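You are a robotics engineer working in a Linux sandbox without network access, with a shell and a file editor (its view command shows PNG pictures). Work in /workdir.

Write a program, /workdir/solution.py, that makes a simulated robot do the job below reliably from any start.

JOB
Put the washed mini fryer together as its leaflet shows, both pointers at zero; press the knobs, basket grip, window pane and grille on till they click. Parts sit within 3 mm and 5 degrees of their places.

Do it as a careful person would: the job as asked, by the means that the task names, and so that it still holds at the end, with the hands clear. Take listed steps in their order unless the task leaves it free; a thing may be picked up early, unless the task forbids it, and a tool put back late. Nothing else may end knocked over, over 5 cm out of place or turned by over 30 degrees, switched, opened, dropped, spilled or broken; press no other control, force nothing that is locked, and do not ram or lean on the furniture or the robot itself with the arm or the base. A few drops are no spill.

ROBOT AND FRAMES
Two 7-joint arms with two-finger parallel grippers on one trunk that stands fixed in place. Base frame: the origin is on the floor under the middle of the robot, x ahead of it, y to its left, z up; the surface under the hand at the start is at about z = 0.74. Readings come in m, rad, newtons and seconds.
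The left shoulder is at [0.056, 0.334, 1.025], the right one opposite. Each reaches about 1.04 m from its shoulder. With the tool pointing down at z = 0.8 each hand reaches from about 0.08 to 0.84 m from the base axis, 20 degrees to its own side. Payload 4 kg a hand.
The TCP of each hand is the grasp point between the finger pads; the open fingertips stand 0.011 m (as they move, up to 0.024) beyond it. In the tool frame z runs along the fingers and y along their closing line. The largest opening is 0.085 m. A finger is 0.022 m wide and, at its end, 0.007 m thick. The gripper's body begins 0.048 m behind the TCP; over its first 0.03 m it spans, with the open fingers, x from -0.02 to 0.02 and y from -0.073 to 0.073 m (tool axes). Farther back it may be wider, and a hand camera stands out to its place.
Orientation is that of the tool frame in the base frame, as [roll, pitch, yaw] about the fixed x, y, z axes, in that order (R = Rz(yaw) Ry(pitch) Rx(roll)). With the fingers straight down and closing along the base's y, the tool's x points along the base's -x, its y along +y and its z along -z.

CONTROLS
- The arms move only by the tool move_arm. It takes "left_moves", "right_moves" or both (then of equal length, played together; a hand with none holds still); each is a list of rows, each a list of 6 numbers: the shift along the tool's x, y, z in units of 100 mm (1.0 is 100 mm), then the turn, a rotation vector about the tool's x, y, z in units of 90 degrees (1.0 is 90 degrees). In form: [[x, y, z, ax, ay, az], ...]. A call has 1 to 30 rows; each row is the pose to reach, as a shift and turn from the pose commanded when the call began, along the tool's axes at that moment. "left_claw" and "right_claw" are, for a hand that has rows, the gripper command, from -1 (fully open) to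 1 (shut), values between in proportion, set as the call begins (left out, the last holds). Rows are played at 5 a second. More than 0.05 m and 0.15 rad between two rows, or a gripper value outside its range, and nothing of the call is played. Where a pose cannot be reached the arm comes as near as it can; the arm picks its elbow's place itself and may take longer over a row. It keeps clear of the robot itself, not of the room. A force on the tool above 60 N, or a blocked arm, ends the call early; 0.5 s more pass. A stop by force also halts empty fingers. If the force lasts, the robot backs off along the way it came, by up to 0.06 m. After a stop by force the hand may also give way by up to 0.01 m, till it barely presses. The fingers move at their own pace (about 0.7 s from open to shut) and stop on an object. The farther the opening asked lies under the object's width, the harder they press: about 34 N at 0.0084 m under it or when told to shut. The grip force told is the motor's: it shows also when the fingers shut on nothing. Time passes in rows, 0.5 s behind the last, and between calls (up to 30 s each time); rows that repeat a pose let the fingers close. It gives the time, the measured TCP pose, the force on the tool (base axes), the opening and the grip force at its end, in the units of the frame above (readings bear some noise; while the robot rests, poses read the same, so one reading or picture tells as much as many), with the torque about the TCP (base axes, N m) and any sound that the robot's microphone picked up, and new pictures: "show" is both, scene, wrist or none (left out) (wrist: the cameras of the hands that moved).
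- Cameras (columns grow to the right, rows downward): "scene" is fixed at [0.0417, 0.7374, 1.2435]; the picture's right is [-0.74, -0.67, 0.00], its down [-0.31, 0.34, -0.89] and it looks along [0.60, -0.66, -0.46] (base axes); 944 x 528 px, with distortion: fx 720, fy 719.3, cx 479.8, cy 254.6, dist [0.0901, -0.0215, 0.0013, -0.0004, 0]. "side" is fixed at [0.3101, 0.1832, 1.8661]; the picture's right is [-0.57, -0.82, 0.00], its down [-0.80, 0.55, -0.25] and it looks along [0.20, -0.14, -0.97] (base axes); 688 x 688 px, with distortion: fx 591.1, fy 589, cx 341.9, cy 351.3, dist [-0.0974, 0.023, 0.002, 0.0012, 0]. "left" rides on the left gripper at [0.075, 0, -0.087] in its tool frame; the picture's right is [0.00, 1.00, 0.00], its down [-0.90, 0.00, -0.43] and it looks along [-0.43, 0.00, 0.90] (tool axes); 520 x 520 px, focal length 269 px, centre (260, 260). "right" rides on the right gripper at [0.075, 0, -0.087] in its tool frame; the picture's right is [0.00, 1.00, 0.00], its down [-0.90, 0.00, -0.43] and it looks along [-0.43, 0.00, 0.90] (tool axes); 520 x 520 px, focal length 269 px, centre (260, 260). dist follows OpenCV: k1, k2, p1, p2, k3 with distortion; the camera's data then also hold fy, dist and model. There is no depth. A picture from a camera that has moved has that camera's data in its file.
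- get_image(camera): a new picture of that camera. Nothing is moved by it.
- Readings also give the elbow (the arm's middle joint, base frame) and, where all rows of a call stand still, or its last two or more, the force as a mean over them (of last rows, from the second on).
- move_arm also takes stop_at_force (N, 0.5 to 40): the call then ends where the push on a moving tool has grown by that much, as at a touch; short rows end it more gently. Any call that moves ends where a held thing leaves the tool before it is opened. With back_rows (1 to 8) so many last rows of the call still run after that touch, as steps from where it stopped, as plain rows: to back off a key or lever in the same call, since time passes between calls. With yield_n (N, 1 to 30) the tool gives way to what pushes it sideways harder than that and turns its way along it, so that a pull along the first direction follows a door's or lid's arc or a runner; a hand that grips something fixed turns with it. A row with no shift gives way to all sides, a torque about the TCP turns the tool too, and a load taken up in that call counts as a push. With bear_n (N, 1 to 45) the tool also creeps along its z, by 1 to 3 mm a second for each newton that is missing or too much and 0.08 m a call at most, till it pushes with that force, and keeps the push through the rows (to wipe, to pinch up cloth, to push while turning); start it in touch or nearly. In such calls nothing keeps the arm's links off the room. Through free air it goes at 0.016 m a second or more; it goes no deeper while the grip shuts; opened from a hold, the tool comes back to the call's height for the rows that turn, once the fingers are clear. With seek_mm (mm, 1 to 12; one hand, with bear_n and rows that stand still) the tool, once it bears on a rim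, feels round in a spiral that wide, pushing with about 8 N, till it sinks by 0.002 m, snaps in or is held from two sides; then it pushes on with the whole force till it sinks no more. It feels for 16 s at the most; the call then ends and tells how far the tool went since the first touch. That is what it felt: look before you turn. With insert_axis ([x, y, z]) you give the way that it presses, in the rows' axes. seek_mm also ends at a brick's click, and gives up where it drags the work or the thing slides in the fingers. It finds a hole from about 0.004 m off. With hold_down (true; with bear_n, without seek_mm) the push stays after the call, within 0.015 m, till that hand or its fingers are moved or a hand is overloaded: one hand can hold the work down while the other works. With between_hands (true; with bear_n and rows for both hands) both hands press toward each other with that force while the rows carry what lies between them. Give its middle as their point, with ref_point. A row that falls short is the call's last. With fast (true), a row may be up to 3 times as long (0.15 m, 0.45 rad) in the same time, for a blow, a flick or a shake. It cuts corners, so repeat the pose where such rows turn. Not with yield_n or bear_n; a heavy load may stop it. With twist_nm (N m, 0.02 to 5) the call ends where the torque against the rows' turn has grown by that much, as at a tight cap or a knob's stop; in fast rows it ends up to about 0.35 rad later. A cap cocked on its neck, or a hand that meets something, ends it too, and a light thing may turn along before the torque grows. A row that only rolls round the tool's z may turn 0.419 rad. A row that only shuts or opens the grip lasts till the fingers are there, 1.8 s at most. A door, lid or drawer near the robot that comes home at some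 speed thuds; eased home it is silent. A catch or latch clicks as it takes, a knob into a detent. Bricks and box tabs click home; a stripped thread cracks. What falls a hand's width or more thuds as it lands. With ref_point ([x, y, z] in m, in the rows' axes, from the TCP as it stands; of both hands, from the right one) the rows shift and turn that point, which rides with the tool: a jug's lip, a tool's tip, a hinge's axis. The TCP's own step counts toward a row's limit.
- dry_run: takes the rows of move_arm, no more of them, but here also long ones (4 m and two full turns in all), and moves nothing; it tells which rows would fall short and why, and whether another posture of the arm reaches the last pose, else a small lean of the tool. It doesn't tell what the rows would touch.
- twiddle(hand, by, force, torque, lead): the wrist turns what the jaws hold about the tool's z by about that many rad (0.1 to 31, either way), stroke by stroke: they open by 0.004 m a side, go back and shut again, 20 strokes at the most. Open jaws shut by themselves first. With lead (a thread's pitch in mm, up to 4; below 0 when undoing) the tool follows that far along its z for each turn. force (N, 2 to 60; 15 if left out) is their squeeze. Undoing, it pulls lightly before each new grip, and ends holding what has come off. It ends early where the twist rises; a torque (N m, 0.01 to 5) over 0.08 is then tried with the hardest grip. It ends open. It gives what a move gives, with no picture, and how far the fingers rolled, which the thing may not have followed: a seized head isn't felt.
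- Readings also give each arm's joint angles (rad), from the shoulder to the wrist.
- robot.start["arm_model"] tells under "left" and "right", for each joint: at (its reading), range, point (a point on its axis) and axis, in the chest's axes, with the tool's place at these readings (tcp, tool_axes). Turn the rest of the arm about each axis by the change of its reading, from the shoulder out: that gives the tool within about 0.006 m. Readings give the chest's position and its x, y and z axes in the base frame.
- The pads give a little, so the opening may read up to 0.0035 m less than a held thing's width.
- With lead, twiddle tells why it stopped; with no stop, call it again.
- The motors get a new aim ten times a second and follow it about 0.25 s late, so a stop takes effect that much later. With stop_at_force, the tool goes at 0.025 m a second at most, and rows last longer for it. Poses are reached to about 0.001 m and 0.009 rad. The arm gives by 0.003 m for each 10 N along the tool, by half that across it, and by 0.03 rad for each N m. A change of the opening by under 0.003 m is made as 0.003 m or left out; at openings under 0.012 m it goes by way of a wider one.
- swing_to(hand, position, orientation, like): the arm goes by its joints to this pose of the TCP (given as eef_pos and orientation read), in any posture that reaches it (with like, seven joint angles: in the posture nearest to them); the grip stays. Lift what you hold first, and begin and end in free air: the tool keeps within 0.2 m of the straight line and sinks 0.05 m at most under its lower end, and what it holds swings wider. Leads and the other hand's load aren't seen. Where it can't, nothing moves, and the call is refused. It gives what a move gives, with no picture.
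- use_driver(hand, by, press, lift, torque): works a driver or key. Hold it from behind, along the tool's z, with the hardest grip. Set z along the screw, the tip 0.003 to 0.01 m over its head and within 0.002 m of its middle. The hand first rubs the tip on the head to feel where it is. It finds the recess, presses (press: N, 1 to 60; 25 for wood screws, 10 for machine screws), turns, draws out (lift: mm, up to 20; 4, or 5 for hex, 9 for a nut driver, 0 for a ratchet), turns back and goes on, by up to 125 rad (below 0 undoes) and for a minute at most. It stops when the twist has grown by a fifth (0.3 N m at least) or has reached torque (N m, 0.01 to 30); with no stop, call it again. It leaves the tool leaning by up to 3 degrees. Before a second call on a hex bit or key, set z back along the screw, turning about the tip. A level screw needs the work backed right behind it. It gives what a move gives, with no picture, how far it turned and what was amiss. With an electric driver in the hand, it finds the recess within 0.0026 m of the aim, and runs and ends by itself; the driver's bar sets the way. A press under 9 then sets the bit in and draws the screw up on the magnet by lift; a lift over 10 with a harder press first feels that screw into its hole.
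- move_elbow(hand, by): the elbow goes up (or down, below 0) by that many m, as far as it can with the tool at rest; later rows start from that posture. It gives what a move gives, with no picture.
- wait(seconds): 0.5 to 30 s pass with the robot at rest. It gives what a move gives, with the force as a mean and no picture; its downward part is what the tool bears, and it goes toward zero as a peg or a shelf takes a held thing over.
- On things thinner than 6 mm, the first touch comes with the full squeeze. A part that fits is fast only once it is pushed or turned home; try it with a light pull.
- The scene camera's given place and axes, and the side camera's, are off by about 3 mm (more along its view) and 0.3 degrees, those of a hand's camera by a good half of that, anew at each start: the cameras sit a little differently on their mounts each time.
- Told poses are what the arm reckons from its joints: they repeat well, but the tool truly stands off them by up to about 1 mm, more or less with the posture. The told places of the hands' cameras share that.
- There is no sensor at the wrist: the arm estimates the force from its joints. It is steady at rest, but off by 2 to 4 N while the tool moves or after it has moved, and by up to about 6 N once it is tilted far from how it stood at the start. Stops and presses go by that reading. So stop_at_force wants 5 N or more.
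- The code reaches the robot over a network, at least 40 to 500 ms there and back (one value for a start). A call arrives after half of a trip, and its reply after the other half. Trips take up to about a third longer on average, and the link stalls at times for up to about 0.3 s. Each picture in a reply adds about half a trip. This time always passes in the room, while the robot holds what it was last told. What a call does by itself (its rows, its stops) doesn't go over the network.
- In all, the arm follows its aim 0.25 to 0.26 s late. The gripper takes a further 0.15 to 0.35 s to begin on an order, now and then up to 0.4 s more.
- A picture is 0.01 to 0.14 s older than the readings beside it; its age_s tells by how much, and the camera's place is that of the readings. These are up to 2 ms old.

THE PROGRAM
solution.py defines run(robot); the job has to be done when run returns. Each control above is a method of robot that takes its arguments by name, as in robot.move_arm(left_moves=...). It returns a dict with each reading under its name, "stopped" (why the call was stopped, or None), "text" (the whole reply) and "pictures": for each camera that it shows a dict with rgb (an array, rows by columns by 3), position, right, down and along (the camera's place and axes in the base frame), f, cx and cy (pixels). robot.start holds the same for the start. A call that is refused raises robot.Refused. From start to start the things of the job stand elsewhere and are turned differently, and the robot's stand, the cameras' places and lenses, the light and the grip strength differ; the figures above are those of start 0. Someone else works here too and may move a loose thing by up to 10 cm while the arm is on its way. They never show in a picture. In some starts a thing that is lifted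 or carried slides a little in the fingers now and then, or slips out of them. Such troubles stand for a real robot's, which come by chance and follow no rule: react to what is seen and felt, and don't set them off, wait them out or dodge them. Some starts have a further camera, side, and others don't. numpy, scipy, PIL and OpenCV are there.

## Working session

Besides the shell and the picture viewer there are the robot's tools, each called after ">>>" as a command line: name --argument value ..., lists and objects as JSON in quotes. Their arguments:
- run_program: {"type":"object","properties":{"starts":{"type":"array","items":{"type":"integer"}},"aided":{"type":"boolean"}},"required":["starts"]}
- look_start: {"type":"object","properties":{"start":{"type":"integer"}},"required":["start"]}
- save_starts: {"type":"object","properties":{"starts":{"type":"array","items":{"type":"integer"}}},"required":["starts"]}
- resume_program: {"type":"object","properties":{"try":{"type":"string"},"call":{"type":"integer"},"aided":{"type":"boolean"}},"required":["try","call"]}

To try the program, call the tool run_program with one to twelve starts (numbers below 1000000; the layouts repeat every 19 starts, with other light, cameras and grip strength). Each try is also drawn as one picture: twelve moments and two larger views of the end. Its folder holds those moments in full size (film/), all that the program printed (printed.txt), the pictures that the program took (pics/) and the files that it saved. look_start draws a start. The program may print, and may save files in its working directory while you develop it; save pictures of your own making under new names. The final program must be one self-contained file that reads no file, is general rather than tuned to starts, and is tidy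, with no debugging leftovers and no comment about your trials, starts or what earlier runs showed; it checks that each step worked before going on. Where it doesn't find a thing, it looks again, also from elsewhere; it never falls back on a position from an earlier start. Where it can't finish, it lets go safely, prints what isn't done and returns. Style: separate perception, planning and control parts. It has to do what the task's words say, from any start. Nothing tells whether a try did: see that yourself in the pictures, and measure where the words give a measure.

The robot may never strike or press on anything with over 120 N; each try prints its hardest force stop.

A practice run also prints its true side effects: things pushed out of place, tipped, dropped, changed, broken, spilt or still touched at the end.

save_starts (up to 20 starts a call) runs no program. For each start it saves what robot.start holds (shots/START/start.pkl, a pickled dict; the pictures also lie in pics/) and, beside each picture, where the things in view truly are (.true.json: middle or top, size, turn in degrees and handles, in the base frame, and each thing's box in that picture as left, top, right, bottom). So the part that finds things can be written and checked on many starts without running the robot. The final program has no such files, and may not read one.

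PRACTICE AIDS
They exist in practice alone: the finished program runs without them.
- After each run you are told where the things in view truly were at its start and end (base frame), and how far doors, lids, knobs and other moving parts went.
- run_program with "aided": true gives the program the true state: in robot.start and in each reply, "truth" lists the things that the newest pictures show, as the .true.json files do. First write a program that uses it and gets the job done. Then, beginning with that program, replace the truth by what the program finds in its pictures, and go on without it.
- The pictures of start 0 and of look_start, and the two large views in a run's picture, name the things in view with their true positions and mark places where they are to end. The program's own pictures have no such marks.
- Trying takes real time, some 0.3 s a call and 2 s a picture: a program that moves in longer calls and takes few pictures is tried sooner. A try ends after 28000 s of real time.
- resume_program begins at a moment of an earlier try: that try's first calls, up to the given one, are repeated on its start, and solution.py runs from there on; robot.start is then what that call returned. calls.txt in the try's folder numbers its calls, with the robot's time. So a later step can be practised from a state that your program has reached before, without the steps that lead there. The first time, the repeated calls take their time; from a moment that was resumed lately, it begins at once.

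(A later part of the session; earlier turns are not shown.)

```bash
cd /workdir; cat src/10_parts.py src/20_stub.py src/90_dev.py
```

```text
# ======================================================================================
# The parts
# ======================================================================================
# A part's frame lies in the middle of its underside and is turned as in the finished fryer,
# whose basket grip points along -x.

@dataclass(frozen=True)
class Grasp:
    tools: tuple            # the tool's pose in the part's frame; two of them for both hands
    width: float
    opening: float
    cost: float
    seats: bool             # the fingers leave room to set the part onto its seat


def pinches(places, width, opening, spins, rolls=(0,), slants=(0,), cost=0.0, seats=True):
    """Grasps whose fingertips come down to `places`, rolled about and slanted along their closing line."""
    grasps = []
    for spin, roll, slant in product(spins, sorted({s * r for r in rolls for s in (1, -1)}),
                                     sorted({s * r for r in slants for s in (1, -1)})):
        axes = tool_axes(spin) @ turn((slant, roll, 0))
        back = UP * FINGER_HALF_WIDTH * abs(np.sin(np.radians(roll))) - axes[:, 2] * finger_reach(width * MM)
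        tools = tuple(frame(np.array(place) * MM + back, axes) for place in places)
        grasps.append(Grasp(tools, width * MM, opening * MM, cost + abs(roll) + 2 * abs(slant), seats))
    return grasps


@dataclass(frozen=True)
class Kind:
    boxes: tuple            # (x, y, length, breadth, bottom, top) of the blocks that enclose it
    grasps: tuple = ()
    period: float = 360.0   # it looks and fits the same after this turn
    entry: float = 0.0      # the height over its seat from which it has to come straight down
    slack: float = 2.5      # held this near to its seat's height, it is in
    press: tuple = ()       # (x, y, z, opening) for the fingertips, if it has to click

    @property
    def height(self):
        return max(box[5] for box in self.boxes) * MM

    @property
    def corners(self):
        return np.array([(x + a * length / 2, y + b * breadth / 2, z) for x, y, length, breadth, *ends in self.boxes
                         for a in (-1, 1) for b in (-1, 1) for z in ends]) * MM

    @property
    def underside(self):
        """Points all over the bottoms of the blocks."""
        return np.array([(x + a, y + b, bottom) for x, y, length, breadth, bottom, _ in self.boxes
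                         for a in np.linspace(-length / 2, length / 2, 2 + int(length) // 30)
                         for b in np.linspace(-breadth / 2, breadth / 2, 2 + int(breadth) // 30)]) * MM


ACROSS_X, ACROSS_Y = (90, 270), (180, 0)
PAD = Kind(
    boxes=((0, 0, 38, 82, 0, 7),), period=180, entry=16, slack=4.5,
    grasps=(*pinches([(0, 0, 1.2)], 38, 52, ACROSS_X, (0, 5), (0, 3, 6)),
            *pinches([(0, 0, 2.6)], 38, 52, ACROSS_X, (0, 5), (3,), cost=4),
            *pinches([(0, 0, -2.5)], 82, 85, ACROSS_Y, (10, 15, 20, 25, 30), seats=False),
            *pinches([(0, 0, 0.8)], 82, 85, ACROSS_Y, (0, 5, 10, 15, 20, 25), cost=30, seats=False)))
KINDS = {
    'leaflet': Kind(boxes=tuple((17 * i / 2, 0, 193 - 17 * i, 420, 0, min(24 * (i + 1), 268)) for i in range(12))),
    'housing': Kind(boxes=((0, 0, 180, 150, 0, 120), (0, 0, 90, 178, 80, 108), (116, 0, 56, 88, 0, 75),
                           (-108, 0, 36, 38, 90, 127))),
    'pan': Kind(
        boxes=((0, 0, 188, 158, 0, 92),), period=180, entry=96,
        grasps=(*pinches([(0, 73.5, 71), (0, -73.5, 71)], 11, 30, (180,), (10, 15, 20, 25, 30, 35, 40)),
                *pinches([(0, 73.5, 77), (0, -73.5, 77)], 11, 26, (180,), (10, 15, 20, 25, 30), cost=12))),
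    'heater': Kind(
        boxes=((82, 0, 52, 112, 0, 128), (82, 0, 8, 64, 128, 137), (-26, 0, 164, 104, 0, 12),
               (32, 0, 50, 60, 0, 110)), entry=86, slack=3.5,
        grasps=pinches([(82, 0, 99)], 52, 75, ACROSS_X, (0, 10, 16, 22, 28, 34))),
    'knob': Kind(
        boxes=((0, 0, 27, 27, 0, 17),), entry=10, slack=3.5, press=(2, 0, 16, 0),
        grasps=(*pinches([(0, 0, 2.2)], 25.5, 42, ACROSS_Y, (0, 10, 16, 22, 28, 34)),
                *pinches([(0, 0, 2.2)], 25.5, 42, (160, 200, 140, 220, 125, 235, 55, 305), (0, 10, 16, 22, 28, 34), cost=6),
                *pinches([(0, 0, 4.5)], 25.5, 38, (125, 150, 180, 210, 235), (0, 12), (8,), seats=False))),
    'basket': Kind(
        boxes=((25, 0, 128, 114, 0, 59), (-64, 0, 50, 26, 50, 81), (-77.5, 0, 13, 12, 81, 93)), entry=76,
        grasps=pinches([(-77.5, 0, 82.7)], 13, 32, ACROSS_X, (0, 6, 12))),
    'grip': Kind(
        boxes=((0, 0, 104, 23, 0, 18),), entry=13, slack=3.5, press=(40, 0, 18, 0),
        grasps=pinches([(40, 0, 3)], 22, 42, ACROSS_Y, (0, 8, 14, 20, 26, 32))),
    'cover': Kind(
        boxes=((0, 0, 188, 158, 0, 22), (0, 0, 13, 80, 22, 54), (51.5, 0, 46, 90, 22, 37)), entry=30,
        grasps=pinches([(0, 0, 38)], 13, 32, ACROSS_X, (0, 8, 14, 20, 26))),
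    'pane': Kind(
        boxes=((0, 0, 50, 100, 0, 13),), period=180, entry=8, press=(0, 0, 12.5, 33),
        grasps=pinches([(0, 0, 6)], 50, 66, ACROSS_X, (0, 6, 12), (0, 3))),
    'pale pad': PAD,
    'dark pad': PAD,
    'grille': Kind(
        boxes=((0, 0, 52, 96, 0, 11),), period=180, entry=11, slack=3.0, press=(0, 0, 11, 33),
        grasps=(*pinches([(0, 0, 2.5)], 52, 68, ACROSS_X, (0, 6, 12, 18)),
                *pinches([(0, 0, 4)], 52, 68, ACROSS_X, (0, 6, 12), (4,)))),
}


@dataclass(eq=False)
class Part:
    name: str
    kind_name: str
    host: 'Part' = None     # the part that it is fitted to
    place: tuple = (0, 0, 0)    # its seat in the host's frame
    pose: np.ndarray = None
    fitted: bool = False
    clicked: bool = False

    @property
    def kind(self):
        return KINDS[self.kind_name]

    @property
    def seat(self):
        return self.host.pose @ frame(np.array(self.place) * MM)

    def seats(self):
        return [self.seat @ level(0, 0, 0, yaw) for yaw in np.arange(0, 360, self.kind.period)]


def fryer_parts():
    """The housing and what is fitted to it, in the order of the leaflet's steps."""
    housing = Part('housing', 'housing', fitted=True)
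    pan = Part('oil pan', 'pan', housing, (0, 0, 31))
    heater = Part('heating unit', 'heater', pan, (40.7, 0, 9))
    basket = Part('basket', 'basket', pan, (-37, 0, 18))
    cover = Part('cover', 'cover', pan, (0, 0, 85))
    return [housing, pan, heater,
            Part('temperature knob', 'knob', heater, (83, -28, 128)),
            Part('timer knob', 'knob', heater, (83, 28, 128)),
            basket,
            Part('basket grip', 'grip', basket, (-117.3, 0, 82)),
            cover,
            Part('window pane', 'pane', cover, (-48.2, 0, 18)),
            Part('grease filter pad', 'pale pad', cover, (51.5, 0, 22)),
            Part('charcoal filter pad', 'dark pad', cover, (51.5, 0, 29)),
            Part('grille', 'grille', cover, (51.5, 0, 28))]


TRUE_NAMES={'housing':'mini fryer housing','pan':'enamel oil pan','heater':'heating unit','knob':'pointer knob','basket':'small mesh basket','grip':'basket grip','cover':'mini fryer cover','pane':'window pane','pale pad':'grease filter pad','dark pad':'charcoal filter pad','grille':'vent grille','leaflet':'mini fryer leaflet'}
NOMINAL=frame((0.075,0,-0.0872),CAMERA_AXES)
@dataclass
class Sighting:
    pose: np.ndarray
class Picture:
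    def __init__(s,raw,mount,gap):
        s.raw=raw; s.tool=frame(raw['position'],np.column_stack([raw['right'],raw['down'],raw['along']]))@inverse(NOMINAL)
def calibrate_mount(raw): return NOMINAL
def truths(part,pictures):
    out=[]
    for p in pictures:
        for t in p.raw['truth']:
            if t['name']==TRUE_NAMES[part.kind_name] and t['tilt']<8:
                z=t['centre'][2]-t['size'][2]/2
                if abs(z-TABLE)<0.0012: z=TABLE
                P=level(*t['centre'][:2],z,t['yaw']+90)
                out.append(P@frame((-0.0095,0,0)) if part.kind_name=='housing' else P)
    return out
def find_anywhere(part,pictures,things):
    for P in truths(part,pictures):
        if not any(o is not part and o.kind_name==part.kind_name and o.pose is not None and apart(o.pose,P)[0]<0.015 for o in things): return Sighting(P)
    if part.kind_name=='leaflet': return Sighting(level(0.895,-0.055,TABLE))
def find_near(part,picture,guess,things,r=0.12):
    L=[P for P in truths(part,picture if isinstance(picture,list) else [picture]) if apart(P,guess)[0]<r and not any(o is not part and o.kind_name==part.kind_name and o.pose is not None and apart(o.pose,P)[0]<0.015 for o in things)]
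    return Sighting(min(L,key=lambda P:apart(P,guess)[0])) if L else None
def follow(part,pictures,guess,things): return find_near(part,list(pictures),guess,things,0.012)

# ---------------- development overlay ----------------
import pickle, sys, traceback, time
LOG=open('log.txt','w'); SHOTS=[]; CTX=[]
def say(*a): print(*a,file=LOG,flush=True)
def P3(M): return '(%.4f %.4f %.4f y%.1f t%.1f)'%(*M[:3,3],yaw_of(M),tilt_of(M))
def stack(): 
    f=sys._getframe(2); n=[]
    while f:
        if f.f_code.co_name not in('call','move','<listcomp>','<module>','run','wrap','photograph','look','_call','_photo') and 'solution' in f.f_code.co_filename: n.append(f.f_code.co_name)
        f=f.f_back
    return '<'.join(n[:3])
_c=Driver.call
def _call(s,control,**kw):
    st=_c(s,control,**kw); L=s.readings; s.n=getattr(s,'n',0)+1
    hs=[h for h in HANDS if h+'_moves' in kw or kw.get('hand')==h]
    say(s.n,'%.0f'%L['time_s'],stack(),{k:v for k,v in kw.items() if k in('stop_at_force','bear_n','seek_mm')} or '',*['%s %s n%d F%s g%.1f/%.0f'%(h[0],np.round(L[h+'_eef_pos'],4).tolist(),len(kw.get(h+'_moves',[])),L[h+'_contact_force'],L[h+'_finger_gap']*1e3,L[h+'_grip_force']) for h in hs],'STOP '+st.replace('the force on the tool changed by as much as was asked','touch').replace('stopped in row','')[:200] if st else '','HEARD '+str(L['heard']) if L.get('heard') else '')
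    return st
Driver.call=_call
def _photo(s,hand):
    r=s.robot.get_image(camera=hand); s.n=getattr(s,'n',0)+1; raw=dict(r['pictures'][hand]); raw['truth']=r.get('truth') or []; raw['n']=s.n
    A=ASM[0]; cur=CTX[-1] if CTX else None
    told=frame(raw['position'],np.column_stack([raw['right'],raw['down'],raw['along']]))@inverse(frame((0.075,0,-0.0872),CAMERA_AXES))
    SHOTS.append(dict({k:v for k,v in raw.items() if k!='rgb'},hand=hand,gap=s.gap(hand),why=stack(),part=cur,tool=s.pose(hand),aim=s.aims[hand],poses={p.name:(None if p.pose is None else p.pose.copy(),p.fitted) for p in A.things},hold=A.hold and (A.hold.part.name,A.hold.hands,A.hold.tools)))
    t=[(x['centre'],x['yaw']+90,x['tilt']) for x in raw['truth'] if cur and x['name']==TRUE_NAMES[next(p for p in A.things if p.name==cur).kind_name]]
    say(s.n,'PIC',hand[0],stack(),'told-aim',np.round((told-s.aims[hand])[:3,3]*1e3,1),'true',*t, 'held '+P3(told@inverse(A.hold.tools[A.hold.hands.index(hand)])) if A.hold and hand in A.hold.hands else '')
    return raw
Driver.photograph=_photo
_fit=Assembly.fit
def wrap(s,part):
    CTX.append(part.name); say('=====',part.name,'cpu %.0f wall %.0f'%(time.process_time(),time.time()-T0)); return _fit(s,part)
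Assembly.fit=wrap
_take=Assembly.take
def take(s,hold):
    sp,le=spin_and_lean(hold.part.pose@hold.tools[0]); say('  TAKE',hold.hands,'spin %.0f'%sp,'lean',np.round(le),'w',hold.grasp.width,P3(hold.part.pose),'->',P3(hold.goal)); return _take(s,hold)
Assembly.take=take
_init=Setback.__init__
def init(s,msg): say('  SETBACK',msg); _init(s,msg)
Setback.__init__=init
ASM=[]; T0=time.time()
def run(robot):
    A=Assembly(robot); ASM.append(A)
    try: A.run()
    except Exception: say(traceback.format_exc()); print(traceback.format_exc()[-600:])
    finally: pickle.dump(SHOTS,open('shots.pkl','wb')); say('END cpu %.0f wall %.0f'%(time.process_time(),time.time()-T0))
```

```bash
cd /workdir; cat src/30_planning.py
```

```text
# ======================================================================================
# Planning
# ======================================================================================

BACK_WALL, SIDE_WALL = 0.985, -0.53
FOOD_SIDE, FOOD_HEIGHT = 0.44, 0.04     # trays stand on the table beyond this y


class Arm:
    """What one arm can reach with its elbow up."""
    UPPER, FORE, WRIST, STRETCH = 0.4208, 0.3143, 0.3095, 0.722

    def __init__(self, hand, start):
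        self.side = 1 if hand == 'left' else -1
        self.shoulder = np.array(start['chest position']) + (0.056, 0.334 * self.side, 0)
        self.limits = np.array(start['arm_model'][hand]['range'])
        self.home = frame((0.43, 0.35 * self.side, 1.04), tool_axes(180))

    def to_wrist(self, tool):
        return tool[:3, 3] - self.WRIST * tool[:3, 2] - self.shoulder

    def elbow(self, tool):
        span = self.to_wrist(tool)
        length = min(np.linalg.norm(span), self.UPPER + self.FORE - 0.002)
        out = span / np.linalg.norm(span)
        over = UP - out * out[2]
        along = (self.UPPER ** 2 - self.FORE ** 2 + length ** 2) / (2 * length)
        return self.shoulder + out * along + over / np.linalg.norm(over) * np.sqrt(self.UPPER ** 2 - along ** 2)

    def joints(self, tool):
        upper = (self.elbow(tool) - self.shoulder) / self.UPPER
        fore = self.to_wrist(tool) - upper * self.UPPER
        fore /= np.linalg.norm(fore)
        hinge = np.cross(upper, fore) / np.linalg.norm(np.cross(upper, fore))
        first, second = (np.column_stack([np.cross(hinge, link), hinge, link]) for link in (upper, fore))
        q1, q2, q3 = Rotation.from_matrix(first).as_euler('ZYZ')
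        q5, q6, q7 = Rotation.from_matrix(second.T @ tool[:3, :3] @ turn(UP * 180)).as_euler('ZYZ')
        return np.array([-q1, q2, q3, np.arccos(upper @ fore), q5, q6, q7]) * np.tile((self.side, 1), 4)[:7]

    def reaches(self, tool):
        if not 0.3 < np.linalg.norm(self.to_wrist(tool)) <= self.STRETCH or tool[1, 3] * self.side < -0.2:
            return False
        joints = self.joints(tool)
        margin = np.array([0.05, 0.05, 0.05, 0.05, 0.05, 0.08, 0.35])
        return bool(joints[5] > 0.3 and np.all(joints > self.limits[:, 0] + margin)
                    and np.all(joints < self.limits[:, 1] - margin))

    def drawn_in(self, tool):
        """The level shift that brings a pose within reach."""
        span = self.to_wrist(tool)
        out = np.linalg.norm(span[:2])
        allowed = np.sqrt(max(self.STRETCH ** 2 - span[2] ** 2, 0.04))
        return np.append(span[:2] * min(allowed / out - 1, 0), 0)

    def unwound(self, tool):
        """The tool's spin, counted so that it doesn't pass the stop of the last joint."""
        span = self.to_wrist(tool)
        bearing = np.degrees(np.arctan2(span[1], span[0]))
        return bearing + (spin_and_lean(tool)[0] - bearing) % 360


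class Room:
    """The table, the walls and the blocks of some parts, as things to keep clear of."""

    def __init__(self, parts):
        self.blocks = [(inverse(part.pose), np.array(part.kind.boxes, float) * MM, part.pose)
                       for part in parts if part.pose is not None]

    def clearance(self, points, table=True):
        x, y, z = points.T
        least = min(BACK_WALL - x.max(), y.min() - SIDE_WALL, z.min() - TABLE if table else 1,
                    np.maximum(FOOD_SIDE - y, z - TABLE - FOOD_HEIGHT).min())
        for into, boxes, _ in self.blocks:
            local = carry(into, points)[:, None]
            out = np.dstack([abs(local[..., :2] - boxes[:, :2]) - boxes[:, 2:4] / 2,
                             np.maximum(boxes[:, 4] - local[..., 2], local[..., 2] - boxes[:, 5])])
            least = min(least, (np.linalg.norm(np.maximum(out, 0), axis=2) + np.minimum(out.max(axis=2), 0)).min())
        return least

    def lift_needed(self, points, margin):
        """How far the points have to be raised to pass over everything."""
        floor = np.where(points[:, 1] > FOOD_SIDE - margin, TABLE + FOOD_HEIGHT, TABLE + 0.01)
        for into, boxes, pose in self.blocks:
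            local = carry(into, np.column_stack([points[:, :2], np.full(len(points), pose[2, 3])]))[:, None, :2]
            over = np.all(abs(local - boxes[:, :2]) < boxes[:, 2:4] / 2 + margin, axis=2)
            floor = np.maximum(floor, (over * (pose[2, 3] + boxes[:, 5])).max(axis=1))
        return max((floor + margin - points[:, 2]).max(), 0.0)


def plan_route(room, carriers, start, goal, points, margin=0.02, lowest=0.0):
    """Poses from `start` to `goal` that keep `points`, given in the tool's frame, above everything.

    `carriers` lists the arms that come along, each with its tool's pose in the leading tool's frame.
    """
    arm = carriers[0][0]
    ends = np.array([[*pose[:3, 3], arm.unwound(pose), *spin_and_lean(pose)[1]] for pose in (start, goal)])
    change = ends[1] - ends[0]
    count = 2 + int(max(np.linalg.norm(change[:2]) / 0.015, np.linalg.norm(change[3:]) / 6))
    line = np.linspace(ends[0], ends[1], count)
    line[:, 2] = max(ends[:, 2].min(), lowest)
    poses = [frame(row[:3], tool_axes(row[3], row[4:])) for row in line]
    for _ in range(3):
        for pose in poses:
            for carrier, offset in carriers:
                pose[:3, 3] += carrier.drawn_in(pose @ offset)
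            placed = carry(pose, points)
            pose[:2, 3] += min(BACK_WALL - placed[:, 0].max(), 0), max(SIDE_WALL - placed[:, 1].min(), 0)
        heights = np.array([pose[2, 3] + room.lift_needed(carry(pose, points), margin) for pose in poses])
        heights[[0, -1]] = np.maximum(heights[[0, -1]], ends[:, 2])
        steps = np.maximum(abs(np.arange(count)[:, None] - np.arange(count)) - 1, 0)
        for pose, height in zip(poses, (heights - 0.02 * steps).max(axis=1)):
            pose[2, 3] = height
    return poses + [goal]


def plan_view(room, arms, target, distance, hands=HANDS, avoid=()):
    """A hand and a pose from which its camera looks down on `target`, as steeply as it can."""
    sight = CAMERA_AXES @ (0, -0.37, 1) / np.hypot(0.37, 1)
    points = hand_points(WIDEST)
    options = []
    for hand, spin, slope in product(hands, (180, 225, 135, 270, 90), (0, 8, 16, 24, 32, 40, 50)):
        out = (target - arms[hand].shoulder)[:2]
        axes = tool_axes(spin, out / np.linalg.norm(out) * slope)
        tool = frame(target - axes @ (sight * distance + CAMERA_PLACE), axes)
        options.append((slope + abs(spin - 180) / 10 + 20 * np.linalg.norm(out), hand, tool))
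    for _, hand, tool in sorted(options, key=lambda option: option[0]):
        fresh = all(apart(tool, earlier)[1] > 40 for earlier in avoid)
        if fresh and arms[hand].reaches(tool) and room.clearance(carry(tool, points)) > 0.02:
            return hand, tool
    return None


@dataclass
class Hold:
    """A part, the hands that take it, their poses in its frame and the pose that it is to get."""
    part: Part
    hands: tuple
    grasp: Grasp
    tools: tuple
    goal: np.ndarray

    def at(self, pose):
        return {hand: pose @ tool for hand, tool in zip(self.hands, self.tools)}


def grasp_works(parts, arms, hold, pose, opening, rise, floor=TABLE + 0.0005):
    """Whether the hands can come straight down from `rise` to the part at `pose`."""
    others = [part for part in parts if part is not hold.part]
    on_fryer = pose[2, 3] > TABLE + 0.025
    around_body = Room(others)
    around_fingers = Room([part for part in others if not (on_fryer and part.fitted)])
    for hand, tool in hold.at(pose).items():
        if not (arms[hand].reaches(tool) and arms[hand].reaches(raised(tool, rise))):
            return False
        shut = carry(tool, finger_points(hold.grasp.width))
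        if (shut[:, 2].min() < floor
                or around_fingers.clearance(carry(tool, finger_points(opening)), table=False) < 0.002
                or around_body.clearance(carry(tool, body_points(opening))) < 0.005):
            return False
    return True


def plan_hold(parts, arms, part, pose, goals, seating):
    """The cheapest way to take the part at `pose` and bring it to one of `goals`, or None."""
    options = []
    for grasp, goal in product(part.kind.grasps, goals):
        if grasp.seats or not seating:
            turning = abs(wrapped(yaw_of(goal) - yaw_of(pose)))
            for hands in ([HANDS, HANDS[::-1]] if len(grasp.tools) == 2 else [(hand,) for hand in HANDS]):
                hold = Hold(part, hands, grasp, grasp.tools, goal)
                tool = pose @ grasp.tools[0]
                crossing = -100 * sum(arms[hand].side * at[1, 3] for hand, at in hold.at(pose).items())
                facing = 3 * (tool[1, 0] < -0.5) + 8 * (tool[0, 0] < -0.7)
                options.append((grasp.cost + turning / 10 + crossing + facing, hold))
    rise = part.kind.entry * MM + 0.015 if seating else 0.03
    for _, hold in sorted(options, key=lambda option: option[0]):
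        crossed = len(hold.hands) == 2 and any(
            hold.at(end)['left'][1, 3] < hold.at(end)['right'][1, 3] + 0.09 for end in (pose, hold.goal))
        if (not crossed and grasp_works(parts, arms, hold, pose, hold.grasp.opening, 0.04)
                and grasp_works(parts, arms, hold, hold.goal, hold.grasp.width + 0.008, rise, TABLE - 0.004)):
            return hold
    return None


def bare_spots(parts, part, near):
    """Poses on the bare table around the fryer where the part has room, the nearest first."""
    room = Room([other for other in parts if other is not part])
    spots = [level(x, y, TABLE) for x in np.arange(0.42, 0.71, 0.04) for y in np.arange(-0.38, 0.31, 0.04)]
    spots.sort(key=lambda spot: np.linalg.norm(spot[:2, 3] - near[:2, 3]))
    outline = part.kind.underside + UP * 0.003
    return [spot for spot in spots if room.clearance(carry(spot, outline), table=False) > 0.045]


def plan_regrasp(parts, arms, part):
    """A hold that takes the part to a bare spot from where it can be taken to its seat, or None."""
    yaws = np.arange(0, 360, part.kind.period)
    for spot in bare_spots(parts, part, part.pose)[:40:2]:
        if plan_hold(parts, arms, part, spot, part.seats(), seating=True):
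            hold = plan_hold(parts, arms, part, part.pose, [spot @ level(0, 0, 0, yaw) for yaw in yaws], seating=False)
            if hold:
                return hold
    return None


def plan_rake(parts, arms, part):
    """Hand, opening and the two ends of a stroke that draws a flat part nearer with the fingertips."""
    room = Room([other for other in parts if other is not part])
    outline = carry(part.pose, part.kind.underside)
    middle = outline.mean(axis=0)
    facing = wrapped(yaw_of(part.pose), 90)
    options = []
    for hand, share, slope, sideways, gap, stroke in product(
            HANDS, (1.0, 0.6, 0.0), range(10, 56, 5), (0, -10, 10, -20, 20), (0.04, 0.01), (0.09, 0.05)):
        heading = turn(UP * facing * share)
        tip = middle + heading[:, 0] * (((outline - middle) @ heading[:, 0]).max() + 0.012)
        axes = tool_axes(180 + facing * share, heading[:2, :2] @ (slope, sideways))
        tool = frame(tip - axes[:, 2] * finger_reach(gap), axes)
        tool = raised(tool, part.pose[2, 3] + 0.002 - carry(tool, finger_points(gap))[:, 2].min())
        cost = (slope + 2 * abs(sideways) + 20 * (1 - share) - 400 * gap - 300 * stroke
                - 100 * arms[hand].side * middle[1])
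        options.append((cost, hand, gap, tool, -heading[:, 0] * (stroke + 0.012)))
    for _, hand, gap, tool, pull in sorted(options, key=lambda option: option[0]):
        shifts = [frame(pull * share) for share in (0, 0.25, 0.5, 0.75, 1)]
        if (arms[hand].reaches(raised(tool, 0.03)) and all(arms[hand].reaches(shift @ tool) for shift in shifts)
                and all(room.clearance(carry(shift @ tool, hand_points(gap)), table=False) > 0.006 for shift in shifts)
                and all(room.clearance(carry(shift, outline + UP * 0.003), table=False) > 0.004 for shift in shifts[2:])):
            return hand, gap, tool, shifts[-1] @ tool
    return None


def plan_press(parts, arms, part):
    """Hand, opening and pose with which the fingertips rest on top of the part."""
    *top, gap = np.array(part.kind.press) * MM
    room = Room([other for other in parts if other is not part])
    for slope, hand, spin in product((0, 5, 10, 15, 20, 25), HANDS[::-1], ACROSS_X if gap else (180, 270, 90)):
        out = (part.pose[:3, 3] - arms[hand].shoulder)[:2]
        axes = tool_axes(yaw_of(part.pose) + spin, out / np.linalg.norm(out) * slope)
        tool = frame(carry(part.pose, top) - axes[:, 2] * finger_reach(gap), axes)
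        tips = carry(tool, finger_points(gap))
        touching = tips[tips[:, 2] < tips[:, 2].min() + 0.001].mean(axis=0)
        tool[:3, 3] += carry(part.pose, top) - touching if not gap else UP * (carry(part.pose, top) - touching)
        if arms[hand].reaches(raised(tool, 0.02)) and room.clearance(carry(tool, body_points(gap))) > 0.005:
            return hand, gap, tool
    return None
```

```bash
cd /workdir; cat src/40_control.py src/50_job.py
```

```text
# ======================================================================================
# Control
# ======================================================================================

class Setback(Exception):
    """A step didn't come off; the part has to be looked for and tried again."""


class Driver:
    """Moves the hands by poses in the base frame and keeps the newest readings."""
    ROWS, ROW_TURN = 30, 7.5

    def __init__(self, robot):
        self.robot = robot
        self.readings = robot.start
        self.aims = {hand: self.pose(hand) for hand in HANDS}
        self.snapped = False

    def pose(self, hand):
        angles = self.readings[hand + '_orientation']
        return frame(self.readings[hand + '_eef_pos'], Rotation.from_euler('xyz', angles).as_matrix())

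    def gap(self, hand):
        return self.readings[hand + '_finger_gap']

    def call(self, control, **arguments):
        try:
            self.readings = getattr(self.robot, control)(**arguments)
        except self.robot.Refused as refusal:
            raise Setback(f'the robot refused a move ({refusal})') from refusal
        self.snapped |= 'snap' in str(self.readings.get('heard', ''))
        return self.readings['stopped']

    def resync(self, hands):
        for hand in hands:
            self.aims[hand] = self.pose(hand)

    def move(self, paths, step=0.04, gap=None, touch=None):
        """Follow each hand's list of poses; True if they got to the end without a stop."""
        legs = [{hand: self.aims[hand] for hand in paths}] + [dict(zip(paths, poses)) for poses in zip(*paths.values())]
        lengths = [max(max(np.divide(apart(a[hand], b[hand]), (step, self.ROW_TURN))) for hand in paths)
                   for a, b in zip(legs, legs[1:])]
        marks = np.concatenate([[0], np.cumsum(np.maximum(lengths, 1e-6))])
        stations = np.interp(np.linspace(0, marks[-1], 2 + int(marks[-1]))[1:], marks, np.arange(len(legs)))
        rows = []
        for station in [*stations] + [stations[-1]] * (1 if touch else 2):
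            leg = min(int(station), len(legs) - 2)
            rows.append({hand: between(legs[leg][hand], legs[leg + 1][hand], station - leg) for hand in paths})
        for first in range(0, len(rows), self.ROWS):
            batch = rows[first:first + self.ROWS]
            arguments = {'stop_at_force': touch} if touch else {}
            for hand in paths:
                arguments[hand + '_moves'] = [self.row(self.aims[hand], poses[hand]) for poses in batch]
                if gap is not None:
                    arguments[hand + '_claw'] = self.claw(gap)
            if self.call('move_arm', **arguments):
                self.resync(paths)
                return False
            self.aims.update(batch[-1])
        if any(apart(self.aims[hand], self.pose(hand))[0] > 0.004 for hand in paths) and not touch:
            self.resync(paths)
        return True

    @staticmethod
    def row(start, goal):
        step = inverse(start) @ goal
        return [*map(float, step[:3, 3] * 10), *map(float, Rotation.from_matrix(step[:3, :3]).as_rotvec(degrees=True) / 90)]

    @staticmethod
    def claw(gap):
        return float(np.clip(1 - 2 * gap / WIDEST, -1, 1))

    def grip(self, hands, gap):
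        arguments = {hand + '_moves': [[0.0] * 6] for hand in hands}
        self.call('move_arm', **arguments, **{hand + '_claw': self.claw(gap) for hand in hands})

    def bear(self, hand, force, rows=5, seek=None):
        """Press straight down with this force, feeling round for a hole if `seek` (mm) is given."""
        arguments = {hand + '_moves': [[0.0] * 6] * rows, 'bear_n': force,
                     'insert_axis': (self.pose(hand)[:3, :3].T @ -UP).tolist()}
        self.call('move_arm', **arguments, **({'seek_mm': seek} if seek else {}))
        self.resync([hand])

    def swing(self, hand, tool, joints):
        angles = Rotation.from_matrix(tool[:3, :3]).as_euler('xyz')
        stopped = self.call('swing_to', hand=hand, position=tool[:3, 3].tolist(), orientation=angles.tolist(),
                            like=joints.tolist())
        self.aims[hand] = self.pose(hand) if stopped else tool

    def photograph(self, hand):
        return self.robot.get_image(camera=hand)['pictures'][hand]


# ======================================================================================
# The job
# ======================================================================================

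TRIES = 8
CLICK_FORCE = 30.0
CRUISE = 0.97           # an empty hand crosses the table at least this high
SURVEY = ((0.52, 0.25), (0.76, 0.26), (0.66, -0.05), (0.78, -0.33), (0.54, -0.32))


class Assembly:
    def __init__(self, robot):
        self.driver = Driver(robot)
        self.arms = {hand: Arm(hand, robot.start) for hand in HANDS}
        self.mounts = {}
        self.parts = fryer_parts()
        self.things = self.parts + [Part('leaflet', 'leaflet')]
        self.hold = None

    # ---- getting about ----

    def travel(self, hand, goal, gap=WIDEST, alone=True):
        if alone:
            self.park(HANDS[hand == 'left'])
        start = self.driver.aims[hand]
        far = np.linalg.norm((goal - start)[:2, 3]) > 0.15
        points = hand_points(max(gap, self.driver.gap(hand)))
        route = plan_route(Room(self.things), [(self.arms[hand], np.eye(4))], start, goal, points,
                           lowest=CRUISE if far else 0.0)
        if not self.driver.move({hand: route}, gap=gap):
            raise Setback(f'the {hand} arm was stopped on its way')

    def park(self, hand):
        arm = self.arms[hand]
        if apart(self.driver.aims[hand], arm.home)[0] > 0.02:
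            self.travel(hand, arm.home, alone=False)
        if np.linalg.norm(self.driver.readings[hand + '_elbow'] - arm.elbow(arm.home)) > 0.09:
            self.driver.swing(hand, arm.home, arm.joints(arm.home))

    def rise(self, hands, height):
        paths = {}
        for hand in hands:
            top = raised(self.driver.aims[hand], height)
            paths[hand] = [frame(self.arms[hand].drawn_in(top)) @ top]
        self.driver.move(paths)

    def lower(self, goals):
        """Go down slowly; how far above the goal a touch has ended it."""
        for _ in range(3):
            before = min(self.driver.pose(hand)[2, 3] for hand in goals)
            if self.driver.move({hand: [goal] for hand, goal in goals.items()}, step=0.004, touch=7):
                return 0.0
            if before - min(self.driver.pose(hand)[2, 3] for hand in goals) < 0.001:
                break
            if max(self.driver.pose(hand)[2, 3] - goal[2, 3] for hand, goal in goals.items()) < 0.005:
                break
        return max(self.driver.pose(hand)[2, 3] - goal[2, 3] for hand, goal in goals.items())

    # ---- looking ----

    def look(self, hand):
        picture = Picture(self.driver.photograph(hand), self.mounts[hand], self.driver.gap(hand))
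        self.driver.aims[hand] = picture.tool
        return picture

    def look_at(self, target, distance, avoid=()):
        view = plan_view(Room(self.things), self.arms, np.array(target), distance, avoid=avoid)
        if view is None:
            return None
        self.travel(*view)
        return self.look(view[0])

    def prepare(self):
        for hand, arm in self.arms.items():
            self.driver.swing(hand, arm.home, arm.joints(arm.home))
        for hand in HANDS:
            self.mounts[hand] = calibrate_mount(self.driver.photograph(hand))

    def survey(self, wanted, distance=0.38):
        """Look over the whole table for the wanted things; those that weren't found are returned."""
        pictures = [self.look_at((x, y, TABLE), distance) for x, y in SURVEY]
        missing = []
        for part in wanted:
            sighting = find_anywhere(part, [p for p in pictures if p], self.things)
            if sighting:
                part.pose = sighting.pose
            else:
                missing.append(part)
        return missing

    def locate(self, part):
        """Measure the part's pose from close by, looking farther afield if it isn't where it was."""
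        for distance in (0.38, 0.30, None):
            if part.pose is not None:
                views = []
                for zoom in (1.0, 1.3):
                    size = np.ptp(part.kind.corners, axis=0)
                    middle = carry(part.pose, (*part.kind.corners.mean(axis=0)[:2], 0.8 * size[2]))
                    picture = self.look_at(middle, zoom * max(0.19, 1.2 * size[:2].max()), avoid=views)
                    sighting = picture and find_near(part, picture, part.pose, self.things)
                    if sighting:
                        part.pose = sighting.pose
                        self.recheck_host(part, [picture]) if part.pose[2, 3] > TABLE + 0.025 else None
                        return
                    views += [picture.tool] if picture else []
            if distance:
                self.survey([part], distance)
        raise Setback(f'the {part.name} was not found')

    def recheck_host(self, part, pictures):
        sighting = follow(part.host, pictures, part.host.pose, self.things)
        if sighting:
            part.host.pose = sighting.pose
        return sighting

    # ---- handling ----

    def take(self, hold):
        part = hold.part
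        tips = carry(hold.tools[0], finger_points(hold.grasp.opening))[:, 2].min()
        hover = part.kind.height - tips + 0.03
        for hand, tool in hold.at(raised(part.pose, hover)).items():
            self.travel(hand, tool, hold.grasp.opening, alone=len(hold.hands) == 1)
        sighting = follow(part, [self.look(hand) for hand in hold.hands], part.pose, self.things)
        if not sighting:
            raise Setback(f'the {part.name} has moved')
        part.pose = sighting.pose
        self.driver.move({hand: [tool] for hand, tool in hold.at(raised(part.pose, hover - 0.02)).items()})
        if self.lower(hold.at(part.pose)) > 0.002:
            raise Setback(f'the fingers met something above the {part.name}')
        self.driver.grip(hold.hands, 0)
        self.hold = hold
        self.check_grip()
        [self.look(hand) for hand in hold.hands]

    def check_grip(self):
        hold = self.hold
        hand = hold.hands[0]
        if any(abs(self.driver.gap(hand) - hold.grasp.width) > 0.004 for hand in hold.hands):
            raise Setback(f'the {hold.part.name} is not in the fingers')
        hold.part.pose = self.driver.pose(hand) @ inverse(hold.tools[0])

    def convey(self, pose):
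        """Carry the held part to this pose."""
        hold = self.hold
        self.rise(hold.hands, 0.025)
        self.check_grip()
        into_tool = inverse(hold.tools[0])
        carriers = [(self.arms[hand], into_tool @ tool) for hand, tool in zip(hold.hands, hold.tools)]
        points = np.vstack([carry(into_tool, hold.part.kind.underside)]
                           + [carry(offset, hand_points(hold.grasp.width)) for _, offset in carriers])
        room = Room([thing for thing in self.things if thing is not hold.part])
        route = plan_route(room, carriers, self.driver.aims[hold.hands[0]], pose @ hold.tools[0], points)
        arrived = self.driver.move({hand: [tool @ offset for tool in route]
                                    for hand, (_, offset) in zip(hold.hands, carriers)}, step=0.03)
        self.check_grip()
        if not arrived:
            raise Setback(f'the {hold.part.name} was stopped on its way')

    def release(self):
        hold, self.hold = self.hold, None
        spare = max(0.006, 0.4 * (hold.grasp.opening - hold.grasp.width))
        self.driver.grip(hold.hands, hold.grasp.width + spare)
        self.rise(hold.hands, 0.055)

    def set_down(self, pose):
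        self.convey(raised(pose, 0.03))
        self.lower(self.hold.at(raised(pose, -0.002)))
        self.check_grip()
        part = self.hold.part
        self.release()
        part.pose = pose

    def nearest_seat(self, part):
        return min(part.seats(), key=lambda seat: apart(seat, part.pose)[1])

    def height_over(self, seat):
        self.check_grip()
        return self.hold.part.pose[2, 3] - seat[2, 3]

    def insert(self):
        hold = self.hold
        part, hand = hold.part, hold.hands[0]
        entry, slack = part.kind.entry * MM, part.kind.slack * MM
        self.convey(raised(hold.goal, entry + 0.012))
        self.driver.snapped = False
        for _ in range(3):
            pictures = [self.look(hand) for hand in hold.hands]
            self.check_grip()
            self.recheck_host(part, pictures)
            seat = self.nearest_seat(part)
            self.driver.move({hand: [tool] for hand, tool in hold.at(raised(seat, entry + 0.004)).items()})
            self.lower(hold.at(raised(seat, -0.003)))
            if len(hold.hands) == 1 and self.height_over(seat) > slack:
                self.driver.bear(hand, 8)
                if self.height_over(seat) > slack:
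                    self.driver.bear(hand, 8, seek=3)
            if self.height_over(seat) <= slack:
                break
            self.driver.move({hand: [tool] for hand, tool in hold.at(raised(seat, entry + 0.016)).items()})
        else:
            raise Setback(f'the {part.name} does not go in')
        if part.kind.press:
            self.push_home(part, hand)
        self.release()
        part.pose = seat

    def push_home(self, part, hand):
        if not self.driver.snapped:
            for force in (0.75 * CLICK_FORCE, CLICK_FORCE):
                if not self.driver.snapped:
                    self.driver.bear(hand, force)
            self.driver.bear(hand, 5)
        part.clicked = self.driver.snapped

    def press(self, part):
        """Press a part that lies on its seat with the fingertips."""
        plan = plan_press(self.things, self.arms, part)
        if plan is None:
            raise Setback(f'the {part.name} cannot be pressed')
        hand, gap, tool = plan
        self.travel(hand, raised(tool, 0.02), gap)
        self.driver.snapped = False
        self.lower({hand: raised(tool, -0.003)})
        self.push_home(part, hand)
        self.rise([hand], 0.04)

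    def rake(self, part):
        plan = plan_rake(self.things, self.arms, part)
        if plan is None:
            raise Setback(f'the {part.name} is out of reach')
        hand, gap, start, end = plan
        self.travel(hand, raised(start, 0.03), gap)
        if self.lower({hand: start}) < 0.003:
            self.driver.move({hand: [end, between(end, start, 0.1)]}, step=0.012)
            part.pose = frame(0.85 * (end - start)[:3, 3]) @ part.pose
        self.rise([hand], 0.04)

    def bring(self, part):
        """Take the part to its seat or, if no grasp allows that, to a better place."""
        hold = plan_hold(self.things, self.arms, part, part.pose, part.seats(), seating=True)
        if hold:
            self.take(hold)
            self.insert()
        elif hold := plan_regrasp(self.things, self.arms, part):
            self.take(hold)
            self.set_down(hold.goal)
        else:
            self.rake(part)

    def recover(self):
        """Put down what is still held and lift the hands clear."""
        if self.hold:
            hold = self.hold
            try:
                self.check_grip()
                spot = bare_spots(self.things, hold.part, hold.part.pose)[0]
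                self.set_down(spot @ level(0, 0, 0, yaw_of(hold.part.pose)))
            except (Setback, IndexError):
                if self.hold:
                    self.release()
                hold.part.pose = level(*hold.part.pose[:2, 3], TABLE, yaw_of(hold.part.pose))
        for hand in HANDS:
            if self.driver.pose(hand)[2, 3] < CRUISE:
                self.rise([hand], 0.04)

    def is_seated(self, part):
        distance, angle = apart(self.nearest_seat(part), part.pose)
        return distance < 0.003 and angle < 4

    def fit(self, part):
        for _ in range(TRIES):
            try:
                self.locate(part)
                if not self.is_seated(part):
                    self.bring(part)
                elif part.kind.press and not part.clicked:
                    self.press(part)
                else:
                    part.fitted = True
                    return True
            except Setback as setback:
                print(f'{setback}; trying again')
                self.recover()
        return False

    def run(self):
        self.prepare()
        self.survey(self.things)
        self.locate(self.parts[0])
        for part in self.parts[1:]:
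            if not self.fit(part):
                break
        for hand in HANDS:
            self.park(hand)
        left = [part.name for part in self.parts if not part.fitted]
        print('Not done: ' + ', '.join(left) if left else 'The fryer is put together.')


def run(robot):
    Assembly(robot).run()
```

```bash
cd /workdir/runs; cut -c1-260 012_start23/log.txt | sed -n 1,80p
```

```text
1 8 swing<prepare  l [0.4297, 0.3497, 1.0401] n0 F[-0.2, -1.4, -0.7] g85.1/0  
2 16 swing<prepare  r [0.4298, -0.3497, 1.0404] n0 F[-0.4, 1.2, 0.9] g85.1/0  
3 PIC l prepare told-aim [-0.1  0.7  0.4] true 
4 PIC r prepare told-aim [-0.4  0.7  0. ] true 
5 18 travel<look_at<survey  l [0.4792, 0.2499, 1.0308] n5 F[0.0, 0.6, -0.8] g85.1/0  
6 PIC l look_at<survey told-aim [-0.3  0.3 -0.1] true 
7 21 travel<look_at<survey  l [0.6797, 0.2639, 1.0236] n8 F[-0.2, -0.1, 0.0] g85.1/0  
8 PIC l look_at<survey told-aim [0.3 0.  0.7] true 
9 24 travel<park<travel  l [0.4296, 0.3498, 1.0388] n9 F[-1.4, -0.6, 0.2] g85.1/0  
10 27 travel<look_at<survey  r [0.6191, -0.0502, 1.0316] n11 F[-1.6, 1.6, 0.4] g85.1/0  
11 PIC r look_at<survey told-aim [-0.2  0.1 -0.3] true 
12 30 travel<look_at<survey  r [0.6995, -0.3309, 1.023] n10 F[-1.5, 0.3, 2.5] g85.1/0  
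13 PIC r look_at<survey told-aim [-0.1 -0.4  0.4] true 
14 32 travel<look_at<survey  r [0.4992, -0.3199, 1.0313] n8 F[0.1, 0.4, 0.9] g85.1/0  
15 PIC r look_at<survey told-aim [-0.7  1.  -0.7] true 
16 35 travel<look_at<locate  r [0.5501, -0.0504, 1.0772] n10 F[-0.9, 0.3, 1.5] g85.1/0  
17 PIC r look_at<locate told-aim [ 0.2 -0.3  0.3] true 
===== oil pan cpu 1 wall 47
18 38 travel<park<travel  r [0.429, -0.35, 1.039] n11 F[0.0, -1.1, 1.1] g85.1/0  
19 41 travel<look_at<locate  l [0.4673, 0.1484, 0.9507] n9 F[-0.1, 0.5, 1.4] g85.1/0  
20 PIC l look_at<locate<fit told-aim [-0.3 -0.2 -0.3] true ([0.522, 0.149, 0.786], -4.0, 0) 
  TAKE ('left', 'right') spin 176 lean [10. -1.] w 0.011 (0.5220 0.1490 0.7400 y-4.0 t0.0) -> (0.5935 -0.0500 0.7710 y0.0 t0.0)
21 43 travel<take<take  l [0.5229, 0.2226, 0.8872] n6 F[-2.1, 0.6, 0.2] g30.1/0  
22 47 travel<take<take  r [0.5131, 0.0762, 0.8879] n16 F[-1.2, 2.4, 2.1] g30.4/0  
23 PIC l take<take<bring told-aim [ 0.   0.1 -0.2] true ([0.429, 0.155, 0.786], -4.0, 0) 
24 PIC r take<take<bring told-aim [0.  0.7 0.6] true ([0.429, 0.155, 0.786], -4.0, 0) 
  SETBACK the oil pan has moved
25 49 rise<recover<fit  l [0.523, 0.2224, 0.9275] n4 F[-1.2, -1.3, -1.5] g30.1/0  
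26 50 rise<recover<fit  r [0.5131, 0.0767, 0.9283] n3 F[-1.3, 0.2, -1.1] g30.4/0  
27 54 travel<park<travel  r [0.4294, -0.3502, 1.0387] n15 F[-2.1, 1.2, 0.1] g85.1/0  
28 56 travel<look_at<locate  l [0.468, 0.1489, 0.9516] n5 F[-2.5, -0.6, 0.2] g85.1/0  
29 PIC l look_at<locate<fit told-aim [0.4 0.2 0.5] true ([0.429, 0.155, 0.786], -4.0, 0) 
  TAKE ('left', 'right') spin 176 lean [-10.   1.] w 0.011 (0.4290 0.1550 0.7400 y-4.0 t0.0) -> (0.5935 -0.0500 0.7710 y0.0 t0.0)
30 58 travel<take<take  l [0.438, 0.2283, 0.8872] n5 F[0.8, 0.2, -0.8] g29.6/0  
31 62 travel<take<take  r [0.4287, 0.0813, 0.8876] n16 F[-0.4, -0.2, 0.6] g29.6/0  
32 PIC l take<take<bring told-aim [-0.5  0.4 -0. ] true ([0.429, 0.155, 0.786], -4.0, 0) 
33 PIC r take<take<bring told-aim [0.3 0.6 0.3] true ([0.429, 0.155, 0.786], -4.0, 0) 
34 64 take<take<bring  l [0.4383, 0.2275, 0.867] n3 F[-0.8, 0.4, -0.5] g29.6/0 r [0.4285, 0.0806, 0.8673] n3 F[-0.6, 0.7, 1.5] g29.6/0  
35 66 lower<take<take {'stop_at_force': 7} l [0.4383, 0.2281, 0.8369] n9 F[-1.8, 1.3, -0.7] g29.6/0 r [0.4284, 0.0809, 0.8369] n9 F[-0.9, 0.2, 0.8] g29.6/0  
36 68 grip<take<take  l [0.4384, 0.2272, 0.8375] n1 F[-1.1, 0.0, -0.5] g11.5/42 r [0.4285, 0.0813, 0.8372] n1 F[-1.0, 0.1, 1.7] g11.5/42  
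37 PIC l take<take<bring told-aim [ 0.2 -0.5  0.3] true ([0.429, 0.154, 0.786], -4.0, 0) held (0.4286 0.1529 0.7416 y-4.1 t1.1)
38 PIC r take<take<bring told-aim [ 0.1  0.4 -0.1] true ([0.429, 0.154, 0.786], -4.0, 0) held (0.4294 0.1566 0.7408 y-4.0 t0.8)
39 69 rise<convey<insert  l [0.4383, 0.227, 0.8616] n3 F[-2.4, 0.1, -1.7] g11.5/42 r [0.4283, 0.0808, 0.8609] n3 F[-1.1, -0.2, -1.5] g11.2/41  
40 73 convey<insert<bring  l [0.5986, 0.0216, 0.9739] n16 F[-3.1, 1.0, -0.7] g12.5/42 r [0.5986, -0.1245, 0.9784] n16 F[-0.6, -0.5, -2.8] g10.9/42  
41 PIC l insert<bring<fit told-aim [ 0.8 -1.7 -2. ] true ([0.594, -0.054, 0.923], 0.0, 4) held (0.5937 -0.0521 0.8773 y-0.3 t0.3)
42 PIC r insert<bring<fit told-aim [ 0.7 -0.4  2.3] true ([0.594, -0.054, 0.923], 0.0, 4) held (0.5940 -0.0510 0.8809 y0.0 t0.0)
43 75 insert<bring<fit  l [0.598, 0.0238, 0.9662] n3 F[-2.5, 0.4, -5.2] g12.5/42 r [0.5984, -0.1223, 0.9692] n3 F[-0.5, -1.5, 0.2] g10.9/42  
44 81 lower<insert<bring {'stop_at_force': 7} l [0.5986, 0.0243, 0.8734] n27 F[-1.0, 0.8, -0.9] g11.5/42 r [0.5986, -0.1224, 0.8716] n27 F[-1.0, 0.6, -0.6] g11.2/42 STOP  27 (left hand): touch; the commanded pose now lies on the row's line, as far along as the
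45 82 lower<insert<bring {'stop_at_force': 7} l [0.5986, 0.0242, 0.8728] n4 F[-0.6, 1.7, -0.9] g11.5/41 r [0.5985, -0.1229, 0.8701] n4 F[0.3, 1.2, 0.5] g11.2/42 STOP  4 (left hand): touch; the commanded pose now lies on the row's line, as far along as the tool
46 84 lower<insert<bring {'stop_at_force': 7} l [0.5992, 0.0239, 0.8729] n3 F[-1.0, 1.9, -2.3] g11.5/42 r [0.5993, -0.1231, 0.8702] n3 F[-0.1, 0.4, 0.9] g11.2/42 STOP  3 (left hand): touch; the commanded pose now lies on the row's line, as far along as the too
47 85 insert<bring<fit  l [0.598, 0.0236, 0.9809] n5 F[-2.3, 2.4, -0.7] g11.5/41 r [0.5978, -0.1229, 0.9812] n5 F[0.2, -1.0, -1.4] g11.2/42  
48 PIC l insert<bring<fit told-aim [0.4 0.2 0.9] true ([0.593, -0.051, 0.927], 0.0, 2) held (0.5939 -0.0503 0.8843 y-0.1 t0.0)
49 PIC r insert<bring<fit told-aim [0.  1.3 1.1] true ([0.593, -0.051, 0.927], 0.0, 2) held (0.5934 -0.0483 0.8844 y0.0 t0.0)
50 87 insert<bring<fit  l [0.5981, 0.0228, 0.9677] n3 F[-2.3, 0.7, -1.0] g12.0/42 r [0.5979, -0.1237, 0.9678] n3 F[0.5, 1.0, -1.2] g11.2/41  
51 93 lower<insert<bring {'stop_at_force': 7} l [0.5979, 0.0231, 0.8726] n27 F[-1.2, -0.9, -0.4] g11.5/42 r [0.5985, -0.1235, 0.8696] n27 F[-0.5, 0.4, -0.4] g11.2/42 STOP  27 (left hand): touch; the commanded pose now lies on the row's line, as far along as th
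52 94 lower<insert<bring {'stop_at_force': 7} l [0.5986, 0.0234, 0.8729] n3 F[-1.2, 0.1, -1.1] g11.5/42 r [0.599, -0.1235, 0.8697] n3 F[-0.3, 1.1, -2.0] g11.2/42 STOP  3 (left hand): touch; the commanded pose now lies on the row's line, as far along as the too
53 96 insert<bring<fit  l [0.5979, 0.0237, 0.9807] n5 F[-1.6, 1.8, -3.2] g12.0/42 r [0.5979, -0.1224, 0.9808] n5 F[0.7, -2.9, 0.5] g11.2/41  
54 PIC l insert<bring<fit told-aim [-0.   0.8  0.5] true ([0.593, -0.051, 0.927], 0.0, 1) held (0.5935 -0.0489 0.8833 y0.1 t0.3)
55 PIC r insert<bring<fit told-aim [-0.1  1.4  0.4] true ([0.593, -0.051, 0.927], 0.0, 1) held (0.5936 -0.0486 0.8834 y0.1 t0.0)
56 98 insert<bring<fit  l [0.5981, 0.0225, 0.968] n3 F[-1.6, 2.6, -3.4] g12.0/42 r [0.598, -0.1241, 0.9685] n3 F[-2.1, -1.7, -1.6] g11.2/42  
57 104 lower<insert<bring {'stop_at_force': 7} l [0.5981, 0.0221, 0.8731] n27 F[-3.1, 1.5, -0.8] g11.5/42 r [0.5985, -0.1242, 0.8724] n27 F[-1.1, -1.4, -1.9] g11.2/42 STOP  26 (left hand): touch; the commanded pose now lies on the row's line, as far along as t
58 105 lower<insert<bring {'stop_at_force': 7} l [0.5981, 0.0221, 0.8732] n3 F[-2.7, 1.8, 0.0] g11.5/41 r [0.5976, -0.1241, 0.87] n3 F[-1.7, -0.2, -2.3] g11.5/42 STOP  3 (left hand): touch; the commanded pose now lies on the row's line, as far along as the too
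59 107 lower<insert<bring {'stop_at_force': 7} l [0.5985, 0.0224, 0.873] n4 F[-3.4, 2.6, 0.6] g11.5/42 r [0.5985, -0.1239, 0.8699] n4 F[-0.6, -0.6, -1.8] g11.5/42 STOP  4 (left hand): touch; the commanded pose now lies on the row's line, as far along as the to
60 108 insert<bring<fit  l [0.5983, 0.0228, 0.9806] n5 F[-2.2, -0.8, -1.7] g11.5/42 r [0.5974, -0.1236, 0.9801] n5 F[0.2, -0.5, -0.6] g11.5/42  
  SETBACK the oil pan does not go in
61 110 grip<release<recover  l [0.5975, 0.0234, 0.9796] n1 F[-1.7, -1.6, 0.3] g19.2/0 r [0.5969, -0.1224, 0.9801] n1 F[0.0, 2.0, 3.0] g18.9/1  
62 112 rise<release<recover  l [0.578, 0.0335, 1.0351] n4 F[-0.9, -0.3, -0.6] g19.2/0 r [0.5971, -0.1231, 1.035] n4 F[-1.4, -0.1, 1.5] g18.9/0  
63 114 travel<park<travel  l [0.4299, 0.3504, 1.0402] n11 F[-0.2, -1.4, -0.4] g85.1/0  
64 116 travel<look_at<locate  r [0.5411, -0.055, 0.9549] n6 F[1.7, -6.0, 9.7] g85.1/0  
65 PIC r look_at<locate<fit told-aim [-0.4  0.5  0.1] true ([0.593, -0.067, 0.876], 0.0, 41) 
66 119 travel<look_at<locate  r [0.5578, -0.0811, 1.0132] n9 F[0.3, 0.5, 0.8] g85.1/0  
67 PIC r look_at<locate<fit told-aim [-0.1  0.6  0.1] true ([0.593, -0.067, 0.876], 0.0, 41) 
68 122 travel<park<travel  r [0.4301, -0.351, 1.0391] n10 F[-1.2, 0.5, 0.3] g85.1/0  
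69 124 travel<look_at<survey  l [0.4796, 0.2493, 1.0314] n5 F[-0.6, -1.1, -0.3] g85.1/0  
70 PIC l look_at<survey<locate told-aim [ 0.1 -0.1  0.2] true ([0.593, -0.067, 0.876], 0.0, 41) 
71 127 travel<look_at<survey  l [0.6793, 0.264, 1.0232] n8 F[-0.9, 0.3, -0.3] g85.1/0  
72 PIC l look_at<survey<locate told-aim [-0.3  0.2  0.8] true ([0.593, -0.067, 0.876], 0.0, 41) 
73 129 travel<park<travel  l [0.4303, 0.3515, 1.0391] n9 F[1.0, 0.0, 0.6] g85.1/0  
74 132 travel<look_at<survey  r [0.6197, -0.0507, 1.0313] n11 F[-1.2, 0.1, 1.9] g85.1/0  
75 PIC r look_at<survey<locate told-aim [ 0.1 -0.3  0. ] true ([0.593, -0.067, 0.876], 0.0, 41) 
```

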